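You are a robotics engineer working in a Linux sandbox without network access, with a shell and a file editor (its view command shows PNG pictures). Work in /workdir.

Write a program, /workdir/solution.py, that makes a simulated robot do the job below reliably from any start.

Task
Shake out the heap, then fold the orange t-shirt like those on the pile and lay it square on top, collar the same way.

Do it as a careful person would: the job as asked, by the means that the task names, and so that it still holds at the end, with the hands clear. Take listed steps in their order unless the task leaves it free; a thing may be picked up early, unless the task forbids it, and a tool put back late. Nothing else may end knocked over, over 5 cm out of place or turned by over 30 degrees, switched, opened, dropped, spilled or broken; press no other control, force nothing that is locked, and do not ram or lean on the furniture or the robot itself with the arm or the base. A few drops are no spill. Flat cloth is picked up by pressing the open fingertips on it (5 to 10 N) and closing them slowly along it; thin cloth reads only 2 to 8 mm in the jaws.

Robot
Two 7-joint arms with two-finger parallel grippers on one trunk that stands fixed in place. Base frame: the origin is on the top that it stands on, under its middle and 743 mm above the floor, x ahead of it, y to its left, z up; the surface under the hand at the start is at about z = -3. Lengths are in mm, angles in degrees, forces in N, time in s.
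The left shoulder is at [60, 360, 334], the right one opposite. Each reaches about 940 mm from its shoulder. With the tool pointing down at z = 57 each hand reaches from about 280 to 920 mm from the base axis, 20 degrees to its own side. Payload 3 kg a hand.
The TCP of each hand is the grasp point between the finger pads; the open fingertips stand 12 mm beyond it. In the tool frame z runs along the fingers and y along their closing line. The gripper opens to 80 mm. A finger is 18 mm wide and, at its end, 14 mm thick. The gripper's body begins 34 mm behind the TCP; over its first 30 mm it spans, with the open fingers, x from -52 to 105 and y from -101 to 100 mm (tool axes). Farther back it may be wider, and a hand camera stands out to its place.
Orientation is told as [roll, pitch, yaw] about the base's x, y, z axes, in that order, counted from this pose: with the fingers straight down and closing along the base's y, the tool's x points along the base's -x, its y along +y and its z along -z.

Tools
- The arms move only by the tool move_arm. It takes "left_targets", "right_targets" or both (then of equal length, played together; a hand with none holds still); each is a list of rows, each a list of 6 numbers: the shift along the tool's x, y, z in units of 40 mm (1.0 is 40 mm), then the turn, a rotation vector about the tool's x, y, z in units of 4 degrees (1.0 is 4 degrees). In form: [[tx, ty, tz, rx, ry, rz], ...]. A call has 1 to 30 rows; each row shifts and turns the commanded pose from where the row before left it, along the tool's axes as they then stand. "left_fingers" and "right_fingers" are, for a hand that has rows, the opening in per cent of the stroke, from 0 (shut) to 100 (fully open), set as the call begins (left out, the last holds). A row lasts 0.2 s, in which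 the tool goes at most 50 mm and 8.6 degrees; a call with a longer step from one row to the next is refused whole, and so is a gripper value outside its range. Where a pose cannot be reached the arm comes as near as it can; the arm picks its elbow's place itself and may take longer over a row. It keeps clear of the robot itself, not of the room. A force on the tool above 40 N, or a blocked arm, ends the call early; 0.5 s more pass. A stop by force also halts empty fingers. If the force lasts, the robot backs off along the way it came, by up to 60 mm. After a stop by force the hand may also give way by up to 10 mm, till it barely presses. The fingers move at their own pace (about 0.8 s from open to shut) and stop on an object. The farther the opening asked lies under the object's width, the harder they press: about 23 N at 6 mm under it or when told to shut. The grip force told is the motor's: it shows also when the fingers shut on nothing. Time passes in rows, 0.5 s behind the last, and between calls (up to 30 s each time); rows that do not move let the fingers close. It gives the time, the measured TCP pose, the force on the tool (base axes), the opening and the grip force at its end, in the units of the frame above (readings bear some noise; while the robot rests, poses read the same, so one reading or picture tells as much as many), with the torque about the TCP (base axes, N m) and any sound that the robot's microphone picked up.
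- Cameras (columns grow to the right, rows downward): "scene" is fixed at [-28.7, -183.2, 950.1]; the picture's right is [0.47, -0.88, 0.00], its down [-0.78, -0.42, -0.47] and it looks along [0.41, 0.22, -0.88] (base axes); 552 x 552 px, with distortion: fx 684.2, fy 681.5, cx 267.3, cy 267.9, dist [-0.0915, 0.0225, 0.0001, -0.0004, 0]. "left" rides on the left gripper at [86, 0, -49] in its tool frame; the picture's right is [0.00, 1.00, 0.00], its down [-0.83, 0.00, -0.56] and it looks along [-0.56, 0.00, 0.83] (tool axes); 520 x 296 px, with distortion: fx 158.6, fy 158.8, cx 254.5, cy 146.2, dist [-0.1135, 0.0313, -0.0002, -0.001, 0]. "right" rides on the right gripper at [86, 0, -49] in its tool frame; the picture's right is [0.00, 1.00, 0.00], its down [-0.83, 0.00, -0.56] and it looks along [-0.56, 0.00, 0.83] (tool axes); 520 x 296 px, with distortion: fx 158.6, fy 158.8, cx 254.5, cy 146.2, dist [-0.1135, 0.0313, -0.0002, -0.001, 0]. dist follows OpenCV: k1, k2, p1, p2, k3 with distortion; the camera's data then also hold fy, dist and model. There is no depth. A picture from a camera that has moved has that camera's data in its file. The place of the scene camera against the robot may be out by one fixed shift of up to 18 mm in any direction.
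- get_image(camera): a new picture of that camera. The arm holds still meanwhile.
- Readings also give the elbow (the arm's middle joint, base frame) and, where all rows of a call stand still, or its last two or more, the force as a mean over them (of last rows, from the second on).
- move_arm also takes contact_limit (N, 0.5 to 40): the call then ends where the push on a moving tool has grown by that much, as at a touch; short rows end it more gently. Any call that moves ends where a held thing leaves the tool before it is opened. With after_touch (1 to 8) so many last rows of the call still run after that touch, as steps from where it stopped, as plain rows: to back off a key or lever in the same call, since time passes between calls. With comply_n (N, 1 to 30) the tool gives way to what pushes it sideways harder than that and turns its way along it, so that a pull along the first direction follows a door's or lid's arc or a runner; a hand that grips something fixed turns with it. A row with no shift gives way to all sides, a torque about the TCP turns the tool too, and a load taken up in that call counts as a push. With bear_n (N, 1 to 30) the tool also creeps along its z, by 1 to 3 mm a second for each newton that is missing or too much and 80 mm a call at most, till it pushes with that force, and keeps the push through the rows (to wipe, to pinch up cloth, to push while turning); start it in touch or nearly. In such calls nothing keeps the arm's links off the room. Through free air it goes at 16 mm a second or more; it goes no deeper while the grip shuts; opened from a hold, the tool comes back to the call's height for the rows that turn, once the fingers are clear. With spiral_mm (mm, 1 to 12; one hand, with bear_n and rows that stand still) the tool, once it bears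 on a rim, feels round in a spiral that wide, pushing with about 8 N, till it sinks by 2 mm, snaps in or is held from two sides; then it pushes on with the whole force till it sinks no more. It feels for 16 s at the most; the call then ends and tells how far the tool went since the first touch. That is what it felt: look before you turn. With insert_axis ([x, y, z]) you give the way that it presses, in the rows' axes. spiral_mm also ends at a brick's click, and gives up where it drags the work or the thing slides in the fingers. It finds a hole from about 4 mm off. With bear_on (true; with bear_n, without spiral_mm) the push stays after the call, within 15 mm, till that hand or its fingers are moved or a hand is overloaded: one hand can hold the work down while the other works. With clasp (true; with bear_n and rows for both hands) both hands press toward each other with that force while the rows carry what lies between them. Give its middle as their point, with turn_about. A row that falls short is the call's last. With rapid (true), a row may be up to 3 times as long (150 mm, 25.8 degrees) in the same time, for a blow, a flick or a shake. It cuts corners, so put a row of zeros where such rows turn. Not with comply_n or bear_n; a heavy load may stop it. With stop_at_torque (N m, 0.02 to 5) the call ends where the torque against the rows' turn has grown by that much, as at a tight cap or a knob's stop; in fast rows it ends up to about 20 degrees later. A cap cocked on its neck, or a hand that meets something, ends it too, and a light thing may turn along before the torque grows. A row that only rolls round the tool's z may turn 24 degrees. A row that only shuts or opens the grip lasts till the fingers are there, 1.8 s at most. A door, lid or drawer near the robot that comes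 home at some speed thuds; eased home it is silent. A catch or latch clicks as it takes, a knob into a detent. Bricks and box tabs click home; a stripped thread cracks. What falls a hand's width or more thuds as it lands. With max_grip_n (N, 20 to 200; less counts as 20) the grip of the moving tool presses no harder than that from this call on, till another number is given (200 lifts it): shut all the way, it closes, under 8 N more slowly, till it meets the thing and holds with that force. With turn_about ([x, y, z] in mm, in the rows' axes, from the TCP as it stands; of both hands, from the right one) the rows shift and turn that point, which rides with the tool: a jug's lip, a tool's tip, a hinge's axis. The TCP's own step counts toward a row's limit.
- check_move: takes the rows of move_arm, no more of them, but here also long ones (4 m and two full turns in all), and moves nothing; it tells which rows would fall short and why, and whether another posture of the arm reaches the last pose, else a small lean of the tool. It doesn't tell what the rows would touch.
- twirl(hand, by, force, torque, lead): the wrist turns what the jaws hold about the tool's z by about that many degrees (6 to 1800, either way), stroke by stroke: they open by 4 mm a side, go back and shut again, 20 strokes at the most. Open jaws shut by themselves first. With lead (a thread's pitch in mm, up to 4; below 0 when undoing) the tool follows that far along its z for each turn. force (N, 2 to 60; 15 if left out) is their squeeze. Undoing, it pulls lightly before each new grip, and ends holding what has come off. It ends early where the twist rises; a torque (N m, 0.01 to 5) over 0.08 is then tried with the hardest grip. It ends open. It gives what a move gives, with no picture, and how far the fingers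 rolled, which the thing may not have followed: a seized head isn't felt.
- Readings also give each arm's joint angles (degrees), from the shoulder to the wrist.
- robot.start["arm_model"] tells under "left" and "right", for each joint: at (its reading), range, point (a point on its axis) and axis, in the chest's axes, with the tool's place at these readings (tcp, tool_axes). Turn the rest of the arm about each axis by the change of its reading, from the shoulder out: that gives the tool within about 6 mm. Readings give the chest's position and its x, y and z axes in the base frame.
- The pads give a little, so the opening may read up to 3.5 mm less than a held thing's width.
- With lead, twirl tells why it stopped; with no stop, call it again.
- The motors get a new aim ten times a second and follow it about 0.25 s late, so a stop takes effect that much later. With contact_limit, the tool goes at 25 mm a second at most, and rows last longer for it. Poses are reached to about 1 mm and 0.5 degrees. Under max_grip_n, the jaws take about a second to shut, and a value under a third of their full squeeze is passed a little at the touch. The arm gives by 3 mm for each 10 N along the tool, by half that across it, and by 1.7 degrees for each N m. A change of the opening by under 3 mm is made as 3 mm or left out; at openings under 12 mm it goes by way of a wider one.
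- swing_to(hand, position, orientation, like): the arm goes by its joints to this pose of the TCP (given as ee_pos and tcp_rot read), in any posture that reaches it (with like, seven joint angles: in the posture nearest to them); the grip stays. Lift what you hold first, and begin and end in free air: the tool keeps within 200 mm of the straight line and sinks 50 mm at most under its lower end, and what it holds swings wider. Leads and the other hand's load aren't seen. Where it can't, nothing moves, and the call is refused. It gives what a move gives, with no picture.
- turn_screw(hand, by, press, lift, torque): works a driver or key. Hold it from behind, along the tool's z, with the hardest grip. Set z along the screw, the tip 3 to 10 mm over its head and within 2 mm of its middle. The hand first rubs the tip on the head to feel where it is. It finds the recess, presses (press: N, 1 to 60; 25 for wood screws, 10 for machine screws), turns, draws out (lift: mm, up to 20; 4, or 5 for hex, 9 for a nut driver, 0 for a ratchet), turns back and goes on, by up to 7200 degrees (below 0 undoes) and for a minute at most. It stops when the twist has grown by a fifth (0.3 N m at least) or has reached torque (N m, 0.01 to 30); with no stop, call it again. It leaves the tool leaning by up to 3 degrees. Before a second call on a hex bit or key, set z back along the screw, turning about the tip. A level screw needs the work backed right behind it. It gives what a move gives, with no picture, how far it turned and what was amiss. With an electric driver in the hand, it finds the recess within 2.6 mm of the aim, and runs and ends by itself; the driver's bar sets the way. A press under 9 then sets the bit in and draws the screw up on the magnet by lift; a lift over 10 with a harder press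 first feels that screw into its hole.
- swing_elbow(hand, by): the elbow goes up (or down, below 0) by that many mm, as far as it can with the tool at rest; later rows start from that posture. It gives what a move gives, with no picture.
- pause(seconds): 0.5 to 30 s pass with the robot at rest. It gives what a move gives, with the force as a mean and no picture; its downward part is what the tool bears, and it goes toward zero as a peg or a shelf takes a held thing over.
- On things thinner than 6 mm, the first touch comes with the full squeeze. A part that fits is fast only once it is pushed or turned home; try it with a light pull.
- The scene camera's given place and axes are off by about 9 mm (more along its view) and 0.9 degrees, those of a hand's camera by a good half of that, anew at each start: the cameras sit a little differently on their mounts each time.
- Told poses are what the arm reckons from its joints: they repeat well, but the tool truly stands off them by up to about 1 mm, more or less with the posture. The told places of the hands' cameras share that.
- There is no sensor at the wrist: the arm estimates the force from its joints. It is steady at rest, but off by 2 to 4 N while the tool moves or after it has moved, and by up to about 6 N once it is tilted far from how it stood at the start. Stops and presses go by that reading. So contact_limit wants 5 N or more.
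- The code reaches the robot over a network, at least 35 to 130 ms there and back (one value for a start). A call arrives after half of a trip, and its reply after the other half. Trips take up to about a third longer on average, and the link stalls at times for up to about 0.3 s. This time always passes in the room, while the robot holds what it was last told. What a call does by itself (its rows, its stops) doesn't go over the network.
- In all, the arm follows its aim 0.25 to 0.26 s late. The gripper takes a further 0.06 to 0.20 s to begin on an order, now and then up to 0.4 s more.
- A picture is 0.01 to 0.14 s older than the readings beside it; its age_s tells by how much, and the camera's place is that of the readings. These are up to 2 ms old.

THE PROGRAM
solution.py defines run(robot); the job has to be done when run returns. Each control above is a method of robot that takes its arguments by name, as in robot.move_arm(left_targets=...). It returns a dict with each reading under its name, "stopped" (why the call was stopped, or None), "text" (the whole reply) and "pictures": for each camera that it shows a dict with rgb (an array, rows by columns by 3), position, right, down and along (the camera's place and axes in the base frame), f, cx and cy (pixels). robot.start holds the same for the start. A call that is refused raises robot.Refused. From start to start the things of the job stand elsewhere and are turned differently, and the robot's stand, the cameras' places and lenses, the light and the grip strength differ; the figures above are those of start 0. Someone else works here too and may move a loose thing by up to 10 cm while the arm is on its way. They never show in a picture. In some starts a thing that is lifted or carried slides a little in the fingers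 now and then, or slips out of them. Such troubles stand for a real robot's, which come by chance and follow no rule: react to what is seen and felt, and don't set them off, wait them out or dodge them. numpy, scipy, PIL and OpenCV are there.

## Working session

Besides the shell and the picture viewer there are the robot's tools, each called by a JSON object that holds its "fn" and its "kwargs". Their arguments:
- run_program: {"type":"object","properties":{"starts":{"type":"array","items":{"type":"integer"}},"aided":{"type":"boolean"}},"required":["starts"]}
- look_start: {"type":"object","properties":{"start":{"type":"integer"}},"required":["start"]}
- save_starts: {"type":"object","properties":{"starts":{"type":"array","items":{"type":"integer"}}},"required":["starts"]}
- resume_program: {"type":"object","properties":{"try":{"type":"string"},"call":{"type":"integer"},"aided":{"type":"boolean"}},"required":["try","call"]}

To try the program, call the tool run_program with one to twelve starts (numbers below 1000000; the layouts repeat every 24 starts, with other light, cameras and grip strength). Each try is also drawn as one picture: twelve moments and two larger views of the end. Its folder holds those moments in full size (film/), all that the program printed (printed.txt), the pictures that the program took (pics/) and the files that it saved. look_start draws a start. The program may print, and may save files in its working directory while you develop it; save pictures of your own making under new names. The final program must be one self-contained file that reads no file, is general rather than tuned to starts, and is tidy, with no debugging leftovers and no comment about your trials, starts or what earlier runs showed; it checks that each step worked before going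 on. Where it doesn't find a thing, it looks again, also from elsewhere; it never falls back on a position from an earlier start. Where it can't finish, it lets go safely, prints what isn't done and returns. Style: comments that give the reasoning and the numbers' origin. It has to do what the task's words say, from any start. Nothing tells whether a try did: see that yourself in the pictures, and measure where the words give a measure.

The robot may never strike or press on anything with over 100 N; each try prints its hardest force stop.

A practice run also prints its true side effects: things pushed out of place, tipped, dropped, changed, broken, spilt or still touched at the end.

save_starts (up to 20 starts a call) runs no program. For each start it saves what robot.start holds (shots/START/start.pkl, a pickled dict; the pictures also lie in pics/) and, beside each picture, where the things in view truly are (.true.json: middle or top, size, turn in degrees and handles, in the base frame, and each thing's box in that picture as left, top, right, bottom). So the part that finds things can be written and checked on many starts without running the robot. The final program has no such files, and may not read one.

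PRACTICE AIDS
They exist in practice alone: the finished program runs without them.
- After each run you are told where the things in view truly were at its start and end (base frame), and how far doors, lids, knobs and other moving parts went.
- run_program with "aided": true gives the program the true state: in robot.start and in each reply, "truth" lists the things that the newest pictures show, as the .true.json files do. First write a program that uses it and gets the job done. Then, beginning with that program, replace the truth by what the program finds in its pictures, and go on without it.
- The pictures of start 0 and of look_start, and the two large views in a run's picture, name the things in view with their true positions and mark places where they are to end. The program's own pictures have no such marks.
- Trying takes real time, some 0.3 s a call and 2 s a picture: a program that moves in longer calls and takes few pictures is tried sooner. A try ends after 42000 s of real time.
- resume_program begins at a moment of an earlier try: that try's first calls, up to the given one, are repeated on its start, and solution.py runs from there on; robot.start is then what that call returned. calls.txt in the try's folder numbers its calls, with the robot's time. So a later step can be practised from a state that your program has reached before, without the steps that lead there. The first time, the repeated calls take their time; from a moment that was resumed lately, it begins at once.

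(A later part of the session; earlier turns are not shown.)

```bash
cd /workdir && sed -n 1,330p src/50_job.py
```

```text
# ---------------------------------------------------------------- the job

SURVEY = ((430, 250, 450, 34), (350, 180, 450, 60), (540, 330, 400, 15))      # x, |y|, z and pitch of the hands
EYE_PITCH, EYE_BEHIND = 17, 68    # so pitched, a camera is so far behind the TCP and sees down past the fingers
LEVEL = np.array([1, 1, 0, 0, 0, 0])          # keeps the level part of a change of pose
STRIP_PRESSES = ((390, 0), (70, 0))           # near its ends, so that little of it is pushed ahead
TO_PACKET = (NECK[0] - 1.5 * PILE_SIZE[0], 0), 180        # from the strip's frame to the packet's
PILE_END = -116                   # where scans show the pile's folded edge
ROUNDS = 14                       # of shaking out; it takes three at the least
ATTEMPTS, PATIENCE = 8, 4200      # at the whole job, and seconds for them; one takes about 600
NEAT, SQUARE = 24, 17             # flaw allowed in an outline, and between the edges on the pile


class Job:
    """The steps of the job, and what is known of the table, the pile and the shirt."""

    def __init__(self, robot):
        self.robot, self.arms = robot, Arms(robot)
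        self.table_z, self.touches = 0.0, []
        self.cameras = self.table = self.room = self.views = self.last_seen = None
        self.route = {}           # the ways from the last pinch on
        self.misses = 0           # pinches in a row that caught nothing
        self.carries = 0          # begun so far

    @property
    def allowance(self):
        """How far a measure may be missed. In the end, a nearly neat shirt is better than a heap."""
        return np.interp(self.arms.reading["t"] / PATIENCE, (0.5, 0.85, 1), (0, 5, 25))

    # -------- looking

    def picture(self, hand):
        return self.robot.get_image(camera=hand)["pictures"][hand]

    def view(self, goals):
        self.arms.travel(goals)
        self.arms.stay(goals, STROKE)
        return [View(self.picture(hand), self.cameras[hand]) for hand in goals]

    def look_round(self, ahead, up):
        """Views of the whole table, which also calibrate the hand cameras."""
        pictures = {hand: [] for hand in HANDS}
        for x, y, z, pitch in SURVEY:
            self.arms.travel({hand: pose((x + ahead, y * SIDE[hand]), z + up, 0, pitch) for hand in HANDS})
            self.arms.stay(HANDS, STROKE)
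            for hand in HANDS:
                pictures[hand].append(self.picture(hand))
        self.cameras = {hand: HandCamera(pictures[hand]) for hand in HANDS}
        return [View(picture, self.cameras[hand]) for hand in HANDS for picture in pictures[hand]]

    def survey(self):
        """Look all round for the table, the pile and the shirt; from elsewhere if one is missed."""
        for shift in ((0, 0), (60, 90), (-50, -50)):
            with contextlib.suppress(Trouble):
                views = self.look_round(*shift)
                self.table = find_table(views)
                pile = find_pile(views, self.table, self.table_z)
                if pile := find_print(self.view_closely(pile.origin), self.table_z + PILE_HEIGHT, pile):
                    self.room = Room(self.table, pile)
                    if cloth := find_cloth(views[::len(SURVEY)], self.table, self.table_z, pile):
                        self.last_seen = cloth.middle
                        return
        raise Trouble("the shirt or the pile can't be found")

    def view_widely(self, spot):
        """Views from both hands side by side, as nearly over a spot as they get."""
        for share in np.linspace(1, 0.1, 10):
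            x, y = (400, 0) + share * (spot + (65, 0) - (400, 0))
            goals = {hand: pose((x, y + 140 * SIDE[hand]), 430, 0, 20)[None] for hand in HANDS}
            if x > 150 and least(clearances(goals)) > 20:
                with contextlib.suppress(Trouble):
                    return self.view(goals)
        raise Trouble("the hands can't get over the table")

    def view_closely(self, spot):
        """The view from one hand's camera straight over a spot."""
        options = [{hand: unwound(hand, pose(spot + EYE_BEHIND * heading(yaw), z, yaw, EYE_PITCH))}
                   for z in (280, 380) for yaw in range(0, 360, 30) for hand in HANDS
                   if spot[0] > 60 or SIDE[hand] * spot[1] >= 0]
        for goals in sorted(options, key=lambda goals: -min(least(clearances(goals)), 40))[:8]:
            with contextlib.suppress(Trouble):
                return self.view(goals)
        raise Trouble("no hand can get over that spot")

    def scan(self, spot):
        """Views from one hand at up to nine places, over the middle and the edges of a packet."""
        ring = np.array([(0, 0), (1, 0), (1, 1), (0, 1), (-1, 1), (-1, 0), (-1, -1), (0, -1), (1, -1)]) * (85, 95)
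        options = []
        for hand, yaw, z in itertools.product(HANDS, range(0, 360, 30), (200, 240)):
            if spot[0] > 60 or SIDE[hand] * spot[1] >= 0:
                way = unwound(hand, pose(Frame(spot, yaw).to_base(ring + (EYE_BEHIND, 0)), z, yaw, EYE_PITCH))
                room = least(clearances({hand: way[:, None]}))
                options.append((np.clip(room, -10, AMPLE).mean() - z / 15, hand, way[room > 10]))
        for _, hand, way in ranked([option for option in options if len(option[2]) > 3], -np.inf)[:6]:
            views = []
            with contextlib.suppress(Trouble):
                self.arms.travel({hand: way[0]})
                for at in way:
                    self.arms.follow({hand: [at, at]}, CALM, STROKE)
                    views.append(View(self.picture(hand), self.cameras[hand]))
            if len(views) > 3:
                return views
        raise Trouble("no hand can get over that spot")

    def pile_in(self, views):
        return find_print(views, self.table_z + PILE_HEIGHT, self.room.pile)

    def moved_pile(self, views):
        """The pile's new frame, if the views show that someone has moved it."""
        if (pile := self.pile_in(views)) and norm(pile.origin - self.room.pile.origin) > 22:      # a far view's error
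            return pile

    def locate_pile(self):
        spot = self.room.pile.origin
        if not (pile := self.pile_in(self.view_closely(spot)) or self.pile_in(self.scan(spot))):
            raise Trouble("the pile's top can't be seen")
        log('pile', self.room.pile.offset_of(pile))
        self.room = Room(self.table, pile)

    def look(self, spot):
        """See the whole shirt, which should be about a spot."""
        self.views = []
        for _ in range(3):
            self.views += self.view_widely(spot)
            if self.moved_pile(self.views):
                self.locate_pile()
            cloth = find_cloth(self.views, self.table, self.table_z, self.room.pile)
            if not cloth:
                self.survey()
                spot, self.views = self.last_seen, []
            elif len(unseen := cloth.cut_off()) > 3:
                spot = unseen.mean(0)
            else:
                break
        if not cloth:
            raise Trouble("the shirt can't be found")
        self.last_seen = cloth.middle
        return cloth

    def see(self, shape, guess):
        """Check that the shirt has a shape, and find its frame."""
        cloth = self.look(guess.to_base(shape.middle))
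        frame = shape.fit(cloth, guess)
        log('SEE', guess.offset_of(frame), 'flaw', shape.flaw(cloth, frame))
        if shape is not FLAT and shape.flaw(cloth, frame) > NEAT + 15 + self.allowance:
            raise Trouble("a fold came out untidy")
        return cloth, frame

    def inspect(self, guess):
        """See the packet on the table or the pile; gives it, its frame and its faults."""
        spot = guess.origin
        for _ in range(3):
            self.views, pile = self.scan(spot), self.room.pile
            found = find_packet(self.views, self.table, self.table_z, pile, spot)
            dump(self)
            if found and norm(found[0].middle - spot) < 70:
                break
            spot = (found[0] if found else self.look(self.last_seen)).middle
        else:
            raise Trouble("the folded shirt can't be found")
        cloth, with_pile = found
        top = self.table_z + np.median(cloth.height[cloth.mask])
        front = find_print(self.views, top, Frame(cloth.middle, guess.angle), 40)
        packet = packet_frame(cloth, (front or guess).angle)
        # A pile that a drag has shoved shows beyond the packet's folded edge.
        if misplacement(packet, pile) < 70:
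            whole, own = (np.mean([each.edge_from(pile, (0, y), (-1, 0))[0] for y in (-50, 0, 50)])
                          for each in (with_pile, cloth))
            log('FAR', whole, own)
            if whole < min(own, PILE_END) - 6:
                self.room = Room(self.table, pile.moved((whole - PILE_END, 0)))
        return cloth, packet, faults(cloth, packet, front, self.room.floor(cloth.edge).max())

    # -------- handling cloth

    def approach(self, plan):
        """Bring the hands over the start of a plan; gives its ways at the table's true height."""
        if least(clearances(plan)) < -25 or not all(map(self.room.keeps_off, plan.values())):
            raise Trouble("there is no room for the hands")
        ways = {hand: raised(way, self.table_z) for hand, way in plan.items()}
        above = {hand: raised(way[:1], 110) for hand, way in ways.items()}
        # Hands that will be close swing in wider apart; one that goes under the other arm comes from the side.
        middle = np.mean(list(above.values()), axis=0)
        apart = {hand: at + 35 * unit((at - middle) * LEVEL) for hand, at in above.items()}
        close = clearances(above)[-1].min() < 70 and least(clearances(apart)) > min(least(clearances(above)), 5)
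        for goals in (apart if close else above, {hand: swung_aside(hand, at[0]) for hand, at in above.items()}):
            with contextlib.suppress(Trouble):
                self.arms.travel(goals)
                if goals is not above:
                    self.arms.thread(above, 1, CALM)
                return ways
        raise Trouble("the hands can't get there")

    def get_ready(self, plans, least_score=-150):
        """Bring the hands over the start of the best plan that the arms can carry through."""
        # The arms' model errs by 20 mm, so a plan that fails is tried again with that much more room.
        demands = (AMPLE / 2, 0), (1.5 * AMPLE, 11)
        for (score, plan), (wanted, slack) in itertools.product(ranked(plans, least_score)[:10], demands):
            with contextlib.suppress(Trouble):
                ways = self.approach(eased(self.room, lambda _: (plan, []), wanted=wanted)[1])
                if self.arms.can_follow(ways, slack):
                    log('READY', round(score), list(ways), why(self.room, ways))
                    return ways

    def rehearse(self, plans):
        """Like get_ready, but the empty hands first try the high part of each way: no check foretells it all."""
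        for score, plan in plans:
            with contextlib.suppress(Trouble):
                ways = self.approach(plan)
                if self.arms.can_follow(part(ways, slice(3))):
                    try:
                        self.arms.follow({hand: raised(way[0], 45) for hand, way in ways.items()}, CALM)
                        self.arms.thread(part(ways, slice(2, None)), len(ways["left"]) - 4, CALM)
                        in_reach = self.arms.can_follow(part(ways, slice(-2, None)))
                    finally:
                        self.retrace(ways, 3, -3)
                    if in_reach:
                        log('READY', round(score), list(ways), why(self.room, ways))
                        return self.approach(plan)

    def retrace(self, ways, first, last):
        """Go back along the ways to a pose, from where the hands are but from none beyond last."""
        apart = sum(norm(way[:last + 1, :3] - self.arms.pose(hand)[:3]) for hand, way in ways.items())
        poses = range(max(apart.argmin(), first), first - 1, -1)
        with contextlib.suppress(Trouble):
            self.arms.thread(part(ways, poses), len(poses), CALM)

    def press(self, ways, opening, thickness):
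        """Lower the open fingertips at the ways' first poses till they press on the cloth."""
        self.arms.follow({hand: raised(way[0], thickness) for hand, way in ways.items()}, GENTLE, opening)
        self.arms.touch({hand: raised(way[0], self.table_z - 2 - way[0, 2]) for hand, way in ways.items()})
        self.touches += [self.arms.pose(hand)[2] for hand in ways]
        self.table_z = min(min(self.touches) - FINGERTIP - 1, 0)      # the lowest touch was on 1 mm of cloth

    def pinch(self, ways, opening, thickness, at_least=EMPTY_JAWS):
        """Close the pressing fingers, drawing a little toward the ways' second poses."""
        arms, self.route = self.arms, dict(ways)
        self.press(ways, opening, thickness)
        goals = {}
        for hand, way in ways.items():
            # After a miss, a hand that stands on a wad presses into it, by 10 N more at most.
            spare = arms.pose(hand)[2] - tip_depth(way[0], opening) - self.room.floor(way[0, :2]) - self.table_z - 1
            deeper = np.clip(spare, 0, min(2 * self.misses, 3))
            goals[hand] = raised(arms.pose(hand), -deeper) + (way[1] - way[0]) * LEVEL / 2
        try:
            arms.follow(goals, 30, 0, max_grip_n=20)
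        except Trouble:       # a finger that chatters on bare wood stops the call, and the hand eases off
            arms.stay(ways, 0)
        before = np.inf
        while 3 < (width := max(map(arms.opening, ways))) < before - 1:       # the jaws may still be closing
            before = width
            arms.stay(ways)
        self.misses = 0 if min(map(arms.opening, ways)) > at_least else self.misses + 1
        return not self.misses

    def bear(self, ways, speeds, **options):
        """Move with the cloth and check that it is still held."""
        self.arms.follow(ways, speeds, **options)
        if min(map(self.arms.opening, ways)) < EMPTY_JAWS:
            raise Trouble("the cloth slipped from a hand")

    def release(self, ways, opening):
        """Open the fingers on the step to the ways' last poses, and draw them out of the cloth."""
        ways = {hand: along_way(way[-2:], (0.25, 1, 1)) for hand, way in ways.items()}
        for way in ways.values():
            way[:, 2] += tip_depth(way, opening) - FINGERTIP
            way[-1, :3] -= 35 * tool_axes(way[-1])[:, 2]
        self.arms.follow(ways, (20, 60, CALM), opening)

    def let_go(self):
        """Take whatever hangs from the hands back the way it came, open them and lift them clear."""
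        arms, ways = self.arms, self.route
        if any(EMPTY_JAWS < arms.opening(hand) < 20 and arms.pose(hand)[2] > 130 for hand in ways):
            self.retrace(ways, 1, HANGING)
        with contextlib.suppress(Trouble):
            arms.stay(HANDS, STROKE / 2)
        arms.rise(HANDS, 180)

    @contextlib.contextmanager
    def attempt(self, step):
        """If a step goes wrong, let go; the next look shows what has come of it."""
        try:
            yield
        except Trouble as trouble:
            print(f"{step} went wrong: {trouble}")
            self.let_go()

    def stroke(self, ways, opening):
        """Press on the cloth and draw it along under the fingertips."""
        self.press(ways, opening, 26)
        # The arm is springy: 0.7 mm below the touch, it presses with 2 N more.
        pressing = {hand: raised(way, self.arms.pose(hand)[2] - way[0, 2] - 0.7) for hand, way in ways.items()}
        self.arms.follow(pressing, GENTLE)
        self.arms.rise(ways, 150)

    def slide(self, frame, shape, press, later, lead=None):
        """Slide the cloth to where there is room; gives its new frame."""
        if not (ways := self.get_ready(slide_plans(self.room, frame, shape.outline, press, later, lead))):
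            return frame
        self.stroke(ways, STROKE)
        start, end = (Frame(at[:2], at[3]) for at in next(iter(ways.values()))[[0, -1]])
        log('SLID', frame.offset_of(end.moved(*start.offset_of(frame))))
        return end.moved(*start.offset_of(frame))

    def presses(self, cloth, frame, spots):
        """A hold near two spots at which both wide open fingers stand on the cloth."""
        return pinch_at(*(frame.to_local(self.room.grip(cloth, at, 56)) for at in frame.to_base(spots)))

    # -------- shaking out

    def stretch(self, ways):
        """Part the hands toward the ways' second poses till the cloth is taut; gives the ways so wide."""
        apart = {hand: unit((ways[hand] - ways[OTHER[hand]]) * LEVEL) for hand in HANDS}
        spare = (ways["left"][1] - ways["left"][0]) @ apart["left"][0]
        while spare > 2:
            spare -= min(spare, 8)
            self.bear({hand: ways[hand][1] - spare * apart[hand][1] for hand in HANDS}, BRISK)
            if -np.mean([self.arms.force(hand) @ apart[hand][1, :3] for hand in HANDS]) > 2.8:       # N: taut
                spare += 6
                break
        return {hand: ways[hand] - max(spare, 0) * apart[hand] for hand in HANDS}

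    def shake_and_lay(self, ways, opening):
        """Take the shirt up, flick it three times so that it falls open, and lay it down."""
        if not self.pinch(ways, opening, 12):
            raise Trouble("a pinch caught no cloth")
        self.bear(part(ways, slice(1, HANGING + 1)), (CALM, *[BRISK] * (HANGING - 1)))
        self.arms.raise_elbows(ways)
        ways = part(ways, slice(HANGING, None))
        ways = part(self.stretch(ways) if len(ways) == 2 else ways, slice(1, None))
```

```bash
cd /workdir && sed -n 330,600p src/50_job.py
```

```text
        ways = part(self.stretch(ways) if len(ways) == 2 else ways, slice(1, None))
        hanging, laid = np.mean([way[[0, -1], :2] for way in ways.values()], axis=0)
        flick = pose(50 * unit(laid - hanging), -30, 0)
        self.bear({hand: [way[0] + k * flick for k in (1, 0, 1, 0, 1, 0, 0, 0)] for hand, way in ways.items()},
                  2 * BRISK, rapid=True)
        self.bear(part(ways, slice(1, -1)), (CALM, BRISK, BRISK, CALM))
        self.release(ways, 22)
        self.arms.rise(ways, 150)
        self.last_seen = 0.45 * hanging + 0.55 * laid

    def choices(self, cloth, lie, held):
        """Lists of plans, each with the fingers' opening, the most promising first."""
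        if lie and lie.misfit(cloth) < 22:        # its corners are then known to within the fingers' reach
            yield plans_by_edge(self.room, cloth, lie, held), 40
        if len(held) == 1 and norm(np.subtract(*cloth.ends())) > 480:       # only opposite corners are so far apart
            yield plans_by_ends(self.room, cloth), 50
        tips = sorted(cloth.tips(), key=lambda tip: any(norm(tip - point) < 150 for point in held))
        for plans in plans_by_tip(self.room, cloth, [*tips, cloth.middle + 1]):
            yield plans, 60

    def smooth(self, cloth, frame):
        """Stroke pleats out, toward where the outline falls short, as long as that helps."""
        before = np.full(len(SPOTS), np.inf)
        for _ in range(7):
            lack = lack_at_spots(cloth, frame)
            need = (lack - SLIGHT_LACK) * (lack < np.minimum(GROSS_LACK, 0.8 * before))
            log('SMOOTH', lack, need.argmax() if need.max() > 0 else None)
            if need[spot := need.argmax()] <= 0:
                break
            before[spot] = lack[spot]
            if ways := self.get_ready(stroke_plans(self.room, cloth, frame, SPOTS[spot], lack[spot]), -30):
                with self.attempt("A stroke"):
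                    self.stroke(ways, 24)
                cloth, frame = self.see(FLAT, frame)
        return cloth, frame

    def shake_out(self):
        """Hang, shake and lay the shirt till it lies flat on its front; gives its frame."""
        held, nearly_flat, failures = [], 0, 0
        for _ in range(ROUNDS):
            cloth = self.look(self.last_seen)
            lie = fit_lie(cloth) if cloth.area > 0.5 * FLAT.area else None
            if cloth.area > NEARLY_FLAT:
                cloth, frame = self.smooth(cloth, FLAT.fit(cloth, lie.frame))
                log('FLAT', cloth.shows_print(), 'flaw', FLAT.flaw(cloth, frame), side_fold_merits(self.room, frame.place))
                # Each time that it is nearly right, a little less is asked of the next.
                if (FLAT.flaw(cloth, frame) < NEAT + 4 * nearly_flat and not cloth.shows_print()
                        and side_fold_merits(self.room, frame.place).max() > -20 - 8 * nearly_flat):
                    return frame
                lie, nearly_flat = fit_lie(cloth), nearly_flat + 1
            if lie: log('LIE', lie.numbers, lie.misfit(cloth), cloth.area, cloth.shows_print())
            for plans, opening in itertools.islice(self.choices(cloth, lie, held), failures // 2, None):
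                log('PLANS', opening, np.sort([p[0] for p in plans])[::-1][:6])
                if ways := self.get_ready(plans):
                    break
            else:
                raise Trouble("the shirt lies out of reach")
            held, failures = [], failures + 1
            with self.attempt("A shake"):
                self.shake_and_lay(ways, opening)
                held, failures = [way[-1, :2] for way in ways.values()], 0
        raise Trouble("the shirt would not lie flat")

    # -------- folding

    def fold(self, shape, frame, holds_for, bite, wanted, presses, lead=None):
        """Make one fold, first sliding the shirt if the arms lack the room wanted; gives its frame."""
        def later(places):
            """A place that seemed roomy and failed all the same is shunned."""
            nearness = np.maximum(40 - norm((places - frame.place) * (0.5, 0.5, 2)), 0)
            return self.room.folding(holds, places) - roomy * nearness

        slides = misses = 0
        while slides + misses < 6:
            cloth, frame = self.see(shape, frame)
            holds = holds_for(cloth, frame, bite + 6 * misses)
            holds[0, :, 5] /= 1 + 2 * misses      # after a miss, the hand bites deeper and stands straighter
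            plans = [(self.room.margin(ways), ways) for ways in self.room.manned(in_places(holds, frame.place))]
            log('FOLD', frame.place, self.room.holding(holds, frame.place), why(self.room, max(plans, key=lambda p: p[0])[1]))
            roomy = self.room.folding(holds, frame.place) > wanted - 10 * slides
            if not (ways := roomy and misses < 2 + slides and self.get_ready(plans, -AMPLE - 10 * slides)):
                frame = self.slide(frame, shape, self.presses(cloth, frame, presses), later, lead)
                slides += 1
            elif self.pinch(ways, bite + 6 * misses + BESIDE, 8, TWO_PLIES):
                with self.attempt("A fold"):
                    self.bear(part(ways, slice(1, -1)), CALM)
                    self.release(ways, 18)
                self.arms.rise(ways, 150)
                return frame
            else:
                self.let_go()
                misses += 1
        raise Trouble("a fold could not be made")

    def turn_like_pile(self, frame):
        """Turn the strip if the packet couldn't be carried as it would lie. It has room for both hands yet."""
        def later(places):
            askew = abs(wrap(places[:, 2] + 180 - self.room.pile.angle))
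            room = self.room.folding(end_fold(cloth, frame, END_BITE), places)
            return np.minimum(room - 20, 0) + np.minimum(room, 0) - askew / 2

        for _ in range(2):
            cloth, frame = self.see(STRIP, frame)
            packet = frame.moved(*TO_PACKET)
            if abs(wrap(packet.angle - self.room.pile.angle)) < 30 or carry_plans(self.room, packet, AMPLE / 2, -20):
                break
            frame = self.slide(frame, STRIP, self.presses(cloth, frame, STRIP_PRESSES), later)
        return frame

    def fold_up(self, frame):
        """Fold both sides in and the collar's half over them; gives the packet's frame."""
        first = (1, -1)[side_fold_merits(self.room, frame.place).argmax()]
        for shape, side, far_edge in ((FLAT, first, HEM[1]), (ONE_SIDE_IN[first], -first, CREASE)):
            y = side * (57 - far_edge)
            frame = self.fold(shape, frame, functools.partial(side_fold, side), SIDE_BITE, -14,
                              ((380, y), (60, y)), np.array([0, -side]))
        return self.fold(STRIP, self.turn_like_pile(frame), end_fold, END_BITE, 8, STRIP_PRESSES).moved(*TO_PACKET)

    # -------- stacking

    def carry(self, packet, least_score):
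        """Carry the packet to the pile with both hands; gives its new frame, or None if they can't."""
        for more_room in np.roll((0, 20, 40), -self.carries):        # after a failure, another way comes first
            plans = carry_plans(self.room, packet, AMPLE / 2 + more_room, least_score - 3 * more_room)
            if (ways := self.rehearse(plans)) or not plans:
                break
        if not ways:
            return None
        if not self.pinch(ways, END_BITE + BESIDE, 20):
            raise Trouble("a pinch caught no cloth")
        self.carries += 1
        self.bear(part(ways, slice(1, 4)), CALM)
        self.arms.thread(part(ways, slice(4, None)), OVER_PILE - 3, CALM)
        if pile := self.moved_pile([View(self.picture(hand), self.cameras[hand]) for hand in HANDS]):
            moved, self.room = pile.moved(*self.room.pile.offset_of(Frame((0, 0), 0))), Room(self.table, pile)
            ways = {hand: in_places(way, np.append(moved.origin, wrap(moved.angle))) for hand, way in ways.items()}
        self.arms.thread(part(ways, slice(OVER_PILE + 1, None)), 2, GENTLE, regardless=True)
        self.route = {}           # most of the packet lies by now; if a hand falls short, the rest is dropped
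        with self.attempt("Laying the folded shirt"):
            self.arms.thread(part(ways, slice(-3, None)), 2, GENTLE)
            self.release(ways, 32)
        self.retrace(ways, 4, -4)       # the arms may be wound round the mast
        touching, halfway = np.mean([way[-5:-3, :2] for way in ways.values()], axis=0)
        return Frame(halfway, angle_of(touching - halfway)).moved((PILE_SIZE[0] / 2 - LAYING[1, 0], 0))

    def pull(self, plans):
        """Pull at the packet with one hand; gives where it should then be, or None if no plan can be done."""
        if not (ways := self.get_ready(plans)):
            return None
        if not self.pinch(ways, END_BITE + BESIDE, 20):
            raise Trouble("a pinch caught no cloth")
        self.arms.follow(part(ways, slice(1, -1)), GENTLE)
        self.release(ways, 32)
        self.arms.rise(ways, 150)
        return self.room.pile

    def drag(self, packet):
        return self.pull(drag_plans(self.room, packet))

    def line_up(self, packet, to_drag, wanted):
        """Slide the packet before the pile's collar, or else turn it like the pile where both hands reach."""
        before = self.room.before_pile

        def later(places):
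            if to_drag:
                return AMPLE - norm(before.to_local(in_places(PACKET.outline, places)) - PACKET.outline).mean(-1) / 2
            reach = np.minimum(self.room.holding(pinch_at(*folded_edge((85, -85), 10)), places), wanted)
            return reach - wanted - 20 - abs(wrap(places[:, 2] - before.angle)) / 3

        return self.slide(packet, PACKET, pinch_at((-10, 0), (-10, 0)), later)

    def bring_nearer(self, packet, tries):
        """Take the packet a step toward its place; gives its new frame, or None if nothing helps."""
        if self.room.floor(packet.to_base(0.7 * PACKET.edge)).any():
            return self.drag(packet) or self.carry(packet, -15)
        self.locate_pile()
        room = self.room
        to_drag = (tries < 3 and room.lying(PACKET.outline, room.before_pile.place) > 0
                   and ranked(drag_plans(room, room.before_pile), -3))
        in_line = misplacement(packet, room.before_pile) < 30 * tries       # dragged up at a slant, it turns the pile
        least_score = -22 if to_drag and not in_line else -40 - 10 * tries
        return (self.carry(packet, least_score) or (in_line and self.drag(packet))
                or self.line_up(packet, to_drag, tries * AMPLE))

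    def insist_on(self, excess, slack=0):
        """Check the measures of a neat shirt; gives a fault that is within the allowance, if there is one."""
        log('FAULTS', {k[-12:]: round(v) for k, v in excess.items()})
        worst = max(excess, key=excess.get)
        if excess[worst] > self.allowance + slack:
            raise Trouble(f"the folded shirt {worst}")
        return worst if excess[worst] > 0 else None

    def off_square(self, cloth, packet):
        """How far the packet's worst edge or corner lies from the pile's."""
        outline = self.room.pile.to_local(cloth.edge)
        extents = np.array([outline.max(0), -outline.min(0)])
        return max(abs(extents - np.divide(PILE_SIZE, 2)).max(), misplacement(packet, self.room.pile))

    def stack(self, guess):
        """Bring the packet onto the pile and draw it square; gives any slight fault that is left."""
        cloth, packet, excess = self.inspect(guess)
        self.insist_on(excess, 4)         # it settles as it is carried
        tugs = 0
        for tries in range(1, 9):
            guess = packet
            with self.attempt("Stacking"):
                if misplacement(packet, self.room.pile) > 45:         # more than tugs at its corners put right
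                    guess = self.bring_nearer(packet, tries)
                elif tugs < 3 and max(self.off_square(cloth, packet) - SQUARE - 2 * tugs, *excess.values()) > 0:
                    tugs += 1         # each loosens the folds
                    guess = self.pull(tug_plans(self.room, cloth, packet)) or self.drag(packet)
                else:
                    guess = None
            if not guess:
                break
            cloth, packet, excess = self.inspect(guess)
            self.insist_on(excess, 15 + misplacement(packet, self.room.pile) / 5)        # no tug mends more
            log('STACK', guess.offset_of(packet), self.room.pile.offset_of(packet), misplacement(packet, self.room.pile), [round(v) for v in excess.values()])
        return self.insist_on({**excess, "is not square on the pile": self.off_square(cloth, packet) - LEEWAY})

    def take_off(self, spot):
        """If any of the shirt lies on the pile, put the shirt down at a spot."""
        for _ in range(3):
            pile = self.room.pile
            found = find_packet(self.scan(pile.origin), self.table, self.table_z, pile, pile.origin)
            if not found or depth_in_box(pile.to_local(found[0].edge), PILE_SIZE).max() < 15:
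                return
            grip = abreast(np.array([found[0].middle] * 2), 0, 0)
            heights = PILE_HEIGHT + ON_TABLE + 6, IN_GAP["left"][2]
            plans = [(self.room.margin(ways), ways) for angle in range(0, 180, 30)
                     for ways in self.room.manned(hold(grip, heights, [angle] * 2))]
            with self.attempt("Taking the shirt off the pile"):
                if (ways := self.get_ready(plans)) and self.pinch(ways, 70, 30):
                    self.bear(part(ways, 1), CALM)
                    self.route, self.last_seen = {}, spot
                    self.arms.travel({hand: pose(spot, way[1, 2], 0) for hand, way in ways.items()})
                    self.arms.follow({hand: pose(spot, 110, 0) for hand in ways}, CALM)
                self.let_go()

    def work(self):
        """Do the job; gives any slight fault that is left."""
        self.survey()
        heap = self.last_seen
        for attempts in itertools.count(1):
            try:
                return self.stack(self.fold_up(self.shake_out()))
            except (Trouble, ValueError) as trouble:      # the latter from an outline that nothing fits
                if attempts == ATTEMPTS or self.arms.reading["t"] > PATIENCE:
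                    raise
                print(f"Beginning anew: {trouble}")
            self.let_go()
            self.take_off(heap)


def run(robot):
    job = Job(robot)
    try:
        fault = job.work()
        print(f"Not quite done: the folded shirt {fault}" if fault else "The shirt is folded and lies on the pile.")
    except (Trouble, ValueError) as trouble:
        job.let_go()
        print(f"Not done: the shirt does not lie neatly folded on the pile, as {trouble}")
    job.arms.rise(HANDS, 300)
```

```bash
cd /workdir && cat src/20_arms.py
```

```text
# ---------------------------------------------------------------- the arms' shape and reach

# A pose is [x, y, z, yaw, pitch, roll] of the TCP. At yaw 0 the fingers close along y and the
# camera is on the -x side; a positive pitch leans the hand away from its camera. A way is an
# array of poses, and "ways" holds one for each hand that moves.
SHOULDER = {hand: np.array([60.0, 360 * SIDE[hand], 334]) for hand in HANDS}
UPPER_ARM, FOREARM, HAND_LENGTH, ELBOW_OFFSET, WRIST_OFFSET = 327, 393, 207, 82, 88       # from the arm model
WRIST_SPAN = (225, 716)           # shoulder to wrist, with the elbow at the ends of its range
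JOINT_RANGE = 164                 # of the first and the last joint, either way from its middle
FINGERTIP = 12                    # beyond the TCP
STROKE = 80                       # of the gripper
EDGE_TILT = 4.5                   # sets one open fingertip lower by the cloth's thickness
UP = np.array([0, 0, 1.0])

# Balls [x, y, z, radius] that cover a hand (tool frame) and the mast between the arms, and balls
# [share of the link, offset along the joint's axis, radius] for the arm's links. They are fitted
# to where check_move says that the arms meet, and agree with it to about 20 mm.
HAND_BALLS = np.array([[0, 0, -5, 25], [0, -75, -65, 31], [0, 75, -65, 31], [73, 0, -58, 32], [-22, 0, -58, 30],
                       [0, -45, -135, 38], [0, 45, -135, 38], [0, 0, -220, 48]], float)
MAST_BALLS = np.array([[0, 0, 25, 45], [30, 0, 100, 22], [-25, 0, 100, 22], [-80, 0, 100, 22]]
                      + [[-0.2 * (z - 110), 0, z, 20] for z in range(170, 900, 50)], float)
FOREARM_BALLS = ((0, -100, 42), (0, 100, 42), (0.25, -60, 45), (0.25, 60, 45), (0.6, 0, 55))
UPPER_ARM_BALLS = ((0, -90, 52), (0, 90, 52), (0.5, 0, 55), (1, -60, 78), (1, 60, 78))
# The corners of the gripper's body and camera, which begin 34 mm behind the TCP.
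HAND_CORNERS = np.array([[*xy, -34] for xy in [*box(-32, 32, -100, 100), (105, 0), (-52, 0)]])


def pose(xy, z, yaw, pitch=0, roll=0):
    xy = np.asarray(xy, float)
    return np.stack(np.broadcast_arrays(xy[..., 0], xy[..., 1], z, yaw, pitch, roll), -1)


def raised(poses, by):
    return poses + np.array([0, 0, by, 0, 0, 0])


def part(ways, poses):
    return {hand: way[poses] for hand, way in ways.items()}


def along_way(way, marks):
    """The poses at fractional places in a way."""
    count = way.shape[-2]
    return np.transpose([np.interp(marks, range(count), own) for own in np.eye(count)]) @ way


def divided(ways, counts):
    """The ways with each leg divided into so many steps."""
    marks = np.concatenate([[0], *(leg + np.arange(1, n + 1) / n for leg, n in enumerate(np.ceil(counts)))])
    return {hand: along_way(way, marks) for hand, way in ways.items()}


def tool_axes(poses):
    """The tool's axes, as the columns of a matrix."""
    (cy, cp, cr), (sy, sp, sr) = heading(poses[..., 3:]).T
    return np.array([[-cy * cp, -sy * cp, sp], [cy * sp * sr - sy * cr, sy * sp * sr + cy * cr, cp * sr],
                     [-cy * sp * cr - sy * sr, cy * sr - sy * sp * cr, -cp * cr]]).T


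def bearing(hand, poses):
    return angle_of(poses[..., :2] - SHOULDER[hand][:2])


def wrist_turn(hand, poses, wrist):
    """How far the last joint stands from the middle of its range, which is at -45."""
    upright = poses[..., 3] - bearing(hand, wrist) + 45 * SIDE[hand]
    to_wrist = angle_of(np.einsum("...i,...ij->...j", wrist - poses[..., :3], tool_axes(poses)))
    return upright + wrap(to_wrist + 45 * SIDE[hand] - upright)


def unwound(hand, way):
    """The way with whole turns taken off its yaw, so that it begins in the wrist's range."""
    way = np.array(way, float, ndmin=2)
    first = way[..., :1, :]
    way[..., 3] -= 360 * np.round(wrist_turn(hand, first, elbow_and_wrist(hand, first)[1]) / 360)
    return way


def turned_round(way):
    """The same grips with the camera on the hand's other side."""
    return way * [1, 1, 1, 1, -1, -1] + [0, 0, 0, 180, 0, 0]


def leaned(hand, way):
    """The way with the hand leant where upright it would barely reach."""
    height = way[..., 2] + HAND_LENGTH - SHOULDER[hand][2]
    near = np.sqrt(np.maximum((WRIST_SPAN[0] + 22) ** 2 - np.maximum(height, 0) ** 2, 0))
    far = np.sqrt(np.maximum((WRIST_SPAN[1] - 25) ** 2 - height ** 2, 0))
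    outward = heading(way[..., 3] - bearing(hand, way))       # how pitch and roll move the wrist
    # The camera and the hand's body keep off the table, and a pinch needs both fingertips down.
    roll = np.interp(way[..., 2], (20, 25, 60), (EDGE_TILT, 16, 28))
    way = way.copy()
    for axis, limits in enumerate(((np.minimum(way[..., 4], -14), 25), (-roll, roll))):
        radius = (norm(way[..., :2] - SHOULDER[hand][:2]) - WRIST_OFFSET
                  + HAND_LENGTH * (np.radians(way[..., 4:]) * outward).sum(-1))
        lean = np.degrees((np.clip(radius, near, far) - radius) / HAND_LENGTH)
        way[..., 4 + axis] = np.clip(
            way[..., 4 + axis] + lean * outward[..., axis] / np.maximum(outward[..., axis] ** 2, 0.3), *limits)
    return way


def through_gap(hand, way):
    """The way with the wrist kept before the mast, where the hand goes past it on the other arm's side."""
    back = (70, -150 * SIDE[hand]) - way[:, :2]
    x, y = (np.minimum(norm(back) / HAND_LENGTH, 0.9)[:, None] * heading(angle_of(back) - way[:, 3])).T
    lean = np.degrees([np.arctan2(x, np.sqrt(1 - x * x - y * y)), -np.arcsin(y)])
    return np.where(back[:, :1] > 0, pose(way[:, :2], way[:, 2], way[:, 3], *lean), leaned(hand, way))


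def elbow_and_wrist(hand, poses):
    """Where they stand with the elbow up."""
    along_tool, shoulder = tool_axes(poses)[..., 2], SHOULDER[hand]
    flange = poses[..., :3] - HAND_LENGTH * along_tool
    inward = back = unit((shoulder - flange) * [1, 1, 0])
    for _ in range(3):        # the wrist is offset from the tool's axis toward the forearm
        wrist = flange + WRIST_OFFSET * unit(back - along_tool * (back * along_tool).sum(-1, keepdims=True))
        span, out = norm(wrist - shoulder)[..., None], unit(wrist - shoulder)
        foot = (span ** 2 + UPPER_ARM ** 2 - FOREARM ** 2) / (2 * span)
        up = unit(UP - out * out[..., 2:])
        elbow = shoulder + foot * out + np.sqrt(np.maximum(UPPER_ARM ** 2 - foot ** 2, 0)) * up
        back = unit(elbow + ELBOW_OFFSET * up - wrist) + 0.1 * inward
    return elbow, wrist


def arm_shape(hand, poses):
    """Balls that cover the arm, and how far it is from its joints' ends."""
    axes, shoulder = tool_axes(poses), SHOULDER[hand]
    elbow, wrist = elbow_and_wrist(hand, poses)
    balls = [(poses[..., :3] + axes @ ball[:3], ball[3]) for ball in HAND_BALLS]
    wrist_axis = unit(np.cross(axes[..., 2], wrist - poses[..., :3]))
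    elbow_axis = unit(np.cross(UP, wrist - shoulder))
    balls += [(wrist + share * (elbow - wrist) + aside * wrist_axis, r) for share, aside, r in FOREARM_BALLS]
    balls += [(elbow + share * (shoulder - elbow) + aside * elbow_axis, r) for share, aside, r in UPPER_ARM_BALLS]
    balls.append((np.broadcast_to(shoulder - 230 * UP, elbow.shape), 105))
    turn = np.maximum(abs(wrist_turn(hand, poses, wrist)), abs(bearing(hand, wrist)))
    # A hand that is low has to come down past the shoulder's height, where the span is least.
    least_span = norm(np.maximum(wrist - shoulder, [-np.inf, -np.inf, 0]))
    slack = np.min([least_span - WRIST_SPAN[0], WRIST_SPAN[1] - norm(wrist - shoulder),
                    norm((wrist - shoulder)[..., :2]) - 80,         # over the shoulder, the arm would spin
                    4 * (JOINT_RANGE - 3 - turn)], axis=0)          # a degree counts as 4 mm
    return (np.stack([b[0] for b in balls], -2), np.array([b[1] for b in balls])), slack


def gap(first, second):
    """The least distance between two sets of balls."""
    a, b = np.float32(first[0]), np.float32(second[0])
    squares = (a * a).sum(-1)[..., None] + (b * b).sum(-1)[..., None, :] - 2 * a @ np.swapaxes(b, -1, -2)
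    return (np.sqrt(np.abs(squares)) - np.float32(first[1][:, None] + second[1])).min((-1, -2))


def own_clearances(shape, slack):
    """How far one arm keeps from its joints' ends, the mast and its own shoulder."""
    at, radii = shape
    return [slack, gap(shape, (MAST_BALLS[:, :3], MAST_BALLS[:, 3])),
            gap((at[..., :8, :], radii[:8]), (at[..., -4:, :], radii[-4:]))]


def clearances(ways):
    """All clearances of the arms, pose by pose; a hand that has no way is parked."""
    left, right = (arm_shape(hand, ways.get(hand, PARKED[hand][None])) for hand in HANDS)
    return own_clearances(*left) + own_clearances(*right) + [gap(left[0], right[0])]


def least(rooms):
    """The least of several clearances all along a way."""
    return functools.reduce(np.minimum, rooms).min(-1)


def underside(poses):
    """The lowest corners of a hand's body and camera."""
    return poses[..., None, :3] + HAND_CORNERS @ np.swapaxes(tool_axes(poses), -1, -2)


def tip_depth(poses, opening):
    """How far the lowest corner of the fingertips is below the TCP."""
    return abs(tool_axes(poses)[..., 2, :]) @ (9, opening / 2 + 14, FINGERTIP)


def posture(hand, goal):
    """The joint angles for a pose with the elbow up and the wrist not wound round."""
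    elbow, wrist = elbow_and_wrist(hand, goal)
    toward, side, hand_link = bearing(hand, wrist), SIDE[hand], -tool_axes(goal)[:, 2]
    upper, fore, tool = (np.degrees(np.arctan2(link[:2] @ heading(toward), link[2]))
                         for link in (elbow - SHOULDER[hand], wrist - elbow, hand_link))
    upper, fore = upper - 14.6, fore % 360 + 12.1       # the elbow joint lies off both links' axes
    aside = np.degrees(np.arctan2(hand_link[:2] @ heading(toward + 90), max(np.sin(np.radians(fore - tool)), 0.4)))
    return np.array([-side * toward, upper, 0, fore - upper, side * aside, 180 + tool - fore,
                     side * wrist_turn(hand, goal, wrist) - 45]).tolist()


# ---------------------------------------------------------------- moving

# Stops on the empty hands' way: clear of the other arm, between shoulder and mast, and past the mast.
PARKED = {hand: pose((400, 480 * SIDE[hand]), 400, 0) for hand in HANDS}
IN_GAP = {hand: pose((50, 150 * SIDE[hand]), 480, -87 * SIDE[hand]) for hand in HANDS}
BEHIND = {hand: pose((-100, 225 * SIDE[hand]), 480, -135 * SIDE[hand]) for hand in HANDS}
ROWS, ROW_TIME = 30, 0.2          # of move_arm, which goes 250 mm/s and 43 degrees a second at most
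BRISK, CALM, GENTLE, CREEP = 235, 150, 80, 8      # in mm/s; creeping, the 0.25 s that a stop takes add 7 N
TURN_RATE = 30                    # degrees a second
EMPTY_JAWS, TWO_PLIES = 0.35, 1.2     # a single ply of the cloth reads about 0.8


def swung_aside(hand, at):
    """A pose a little higher and farther round the shoulder, away from the other arm."""
    shoulder, turn = SHOULDER[hand][:2], 22 * SIDE[hand]
    return pose(Frame(shoulder, turn).to_base(at[:2] - shoulder), max(at[2], 180), at[3] + turn, *at[4:])


def swing_costs(hand, stops):
    """The costs of a hand's swings between its stops, as [from, to, the other hand's stop].

    The robot's own way round an obstacle grazes it, so swings that pass near anything are dear.
    """
    own, shoulder = stops[hand], SHOULDER[hand][:2]
    polar = np.column_stack([norm(own[:, :2] - shoulder), bearing(hand, own), own[:, 2:]])
    ways = polar[:, None, None] + np.linspace(0, 1, 16)[:, None] * (polar - polar[:, None])[:, :, None]
    ways[..., :2] = shoulder + ways[..., :1] * heading(ways[..., 1])
    shape, slack = arm_shape(hand, ways[:, :, None])
    _, from_mast, _ = own_clearances(shape, slack)
    room = np.minimum(gap(shape, arm_shape(OTHER[hand], stops[OTHER[hand]][:, None])[0]), from_mast + 30)
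    lengths = norm(np.diff(ways, axis=2)).sum(-1, keepdims=True)
    return np.minimum(lengths / 20, 1) + (lengths + 1) / 1000 * (1 + (np.maximum(70 - room, 0) / 12) ** 4).mean(-1)


class Arms:
    """Both arms, moved through poses in the base frame."""

    def __init__(self, robot):
        self.robot, self.reading = robot, robot.start

    def pose(self, hand):
        return unwound(hand, [*self.reading[hand + "_ee_pos"], *self.reading[hand + "_tcp_rot"][::-1]])[0]

    def force(self, hand):
        return np.array(self.reading[hand + "_contact_force"])

    def opening(self, hand):
        return self.reading[hand + "_gripper_width"]

    def rows(self, hand, way):
        """The tool's own steps that lead from where it is through these poses."""
        way = np.vstack([self.pose(hand), way])
        axes = tool_axes(way)
        shifts = np.einsum("nij,ni->nj", axes[:-1], np.diff(way[:, :3], axis=0))
        turns = Rotation.from_matrix(np.swapaxes(axes[:-1], 1, 2) @ axes[1:]).as_rotvec(degrees=True)
        return np.hstack([shifts / 40, turns / 4]).round(5).tolist()

    def play(self, rows, opening=None, **options):
        """Run rows. Gives the reason of a stop, if contact_limit asks for one."""
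        call = {hand + "_targets": steps for hand, steps in rows.items()}
        if opening is not None:
            call.update({hand + "_fingers": 100 * opening / STROKE for hand in rows})
        try:
            self.reading = self.robot.move_arm(**call, **options)
        except self.robot.Refused as refusal:
            raise Trouble(f"a move was refused: {refusal}")
        if self.reading["stopped"] and "contact_limit" not in options:
            raise Trouble(self.reading["stopped"])
        return self.reading["stopped"]

    def stay(self, hands, opening=None, **options):
        """Come to rest, or let the fingers go to an opening."""
        self.play({hand: [[0] * 6] for hand in hands}, opening, **options)

    def in_steps(self, ways, speeds=None):
        """A pose for each row, going straight from pose to pose; without speeds, for one call."""
        ways = {hand: np.vstack([self.pose(hand), way]) for hand, way in ways.items()}
        for way in ways.values():
            way[0, 3] = way[1, 3] + wrap(way[0, 3] - way[1, 3])
        legs = np.diff(list(ways.values()), axis=1)
        times = np.maximum(norm(legs[..., :3]) / (speeds or BRISK), norm(legs[..., 3:]) / TURN_RATE).max(0) + 1e-6
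        counts = times / ROW_TIME if speeds else times / times.sum() * (ROWS - len(times))
        return part(divided(ways, counts), slice(1, None))

    def follow(self, ways, speeds=BRISK, opening=None, **options):
        """Go through the ways' poses, all hands in step, with a speed for each leg or for all."""
        ways, setbacks = self.in_steps(ways, speeds), 0
        while True:
            stop = self.play({hand: self.rows(hand, way[:ROWS]) for hand, way in ways.items()}, opening, **options)
            if stop:
                return stop
            off = np.max([norm(way[:, :3] - self.pose(hand)[:3]) for hand, way in ways.items()], axis=0)
            if off[:ROWS][-1] > 20:       # more than the arm gives under any push that it allows
                if (setbacks := setbacks + 1) > 2:
                    raise Trouble("a hand fell short of its aim")
                log('SETBACK', self.reading.get('text', '').split('reach')[-1][:200])
                self.raise_elbows(ways)
                ahead = min(off[:ROWS].argmin() + 2, len(off) - 1)
                ways = self.in_steps(part(ways, slice(ahead, None)), np.min(speeds))
            elif len(off) > ROWS:
                ways = part(ways, slice(ROWS - 1 if off[ROWS - 1] > 2 else ROWS, None))
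            else:
                return None

    def thread(self, ways, count, speed, regardless=False):
        """Go through the first poses of tight ways, raising the elbows whenever the rest is out of reach.

        Where turning back would do more harm than falling a little short, the hands go on regardless.
        """
        for k in range(count):
            if not self.can_follow(part(ways, slice(k, None))):
                self.raise_elbows(ways)
                if not (regardless or self.can_follow(part(ways, k))):
                    raise Trouble("the arms are in each other's way")
            self.follow(part(ways, k), speed)

    def can_follow(self, ways, slack=0):
        """Whether the arms get through the ways; a row or two may fall short by the slack."""
        try:
            reply = self.robot.check_move(**{hand + "_targets": self.rows(hand, way)
                                             for hand, way in self.in_steps(ways).items()})
        except self.robot.Refused:
            return False
        short = re.findall(r"fall short: row ([\d, ]+).*?short by ([\d.]+) mm", reply["text"])
        if not short:
            return reply["text"].startswith("every row is in reach")
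        return all(rows.count(",") < 2 and float(by) < slack for rows, by in short)

    def rise(self, hands, height):
        """Lift the hands straight to a height, or as near to it as they come."""
        with contextlib.suppress(Trouble):
            self.follow({hand: raised(self.pose(hand), max(height - self.pose(hand)[2], 0)) for hand in hands}, CALM)

    def touch(self, goals):
        """Lower each hand toward its pose till it barely presses; the force reads up to 4 N off."""
        while goals and (stop := self.follow(goals, CREEP, contact_limit=6)):
            goals = {hand: goal for hand, goal in goals.items() if f"({OTHER[hand]} hand)" in stop}

    def swing(self, hand, goal):
        try:
            self.reading = self.robot.swing_to(hand=hand, position=goal[:3].tolist(), like=posture(hand, goal),
                                               orientation=wrap(goal[:2:-1]).tolist())
        except self.robot.Refused as refusal:
            log('SWING', hand, goal, refusal)
            return False
        log('swing', hand, goal, self.reading['t'], self.reading[hand + '_joint angles'], self.reading['stopped'])
        if self.reading["stopped"]:
            raise Trouble(self.reading["stopped"])
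        return True

    def travel(self, goals):
        """Swing the empty hands to these poses, one at a time and well clear of each other."""
        stops = {}
        for hand in HANDS:
            ends = self.pose(hand), unwound(hand, goals.get(hand, PARKED[hand]))[0]
            asides = [swung_aside(hand, end) for end in ends]
            stops[hand] = np.array([*ends, *asides, PARKED[hand], IN_GAP[hand], BEHIND[hand]])
        # A state is 7 times the left hand's stop plus the right one's: they go from 0 to 8.
        costs = (np.einsum("acb,bd->abcd", swing_costs("left", stops), np.eye(7))
                 + np.einsum("bda,ac->abcd", swing_costs("right", stops), np.eye(7))).reshape(49, 49)
        state, refusals = 0, 0
        while state != 8:
            following = csgraph.dijkstra(costs.T.copy(), indices=8, return_predecessors=True)[1][state]
            hand, stop = ("left", following // 7) if following % 7 == state % 7 else ("right", following % 7)
            if norm(self.pose(hand) - stops[hand][stop]) < 5 or self.swing(hand, stops[hand][stop]):
                state = following
            elif (refusals := refusals + 1) > 2:
                raise Trouble("the arms are in each other's way")
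            else:
                costs[state, following] = 0

    def raise_elbows(self, hands):
        """An elbow that has drifted to the side would drift on, and run into the mast or a joint's end."""
        for hand in hands:
            if self.reading[hand + "_elbow"][2] < elbow_and_wrist(hand, self.pose(hand))[0][2] - 8:
                log('ELBOW', hand, self.reading[hand + '_joint angles'], self.reading[hand + '_elbow'], elbow_and_wrist(hand, self.pose(hand))[0], self.pose(hand))
                with contextlib.suppress(self.robot.Refused):
                    self.reading = self.robot.swing_elbow(hand=hand, by=300)
                log('elbow', self.reading['t'], self.reading[hand + '_joint angles'], self.reading[hand + '_elbow'], self.pose(hand), self.reading['stopped'])
```

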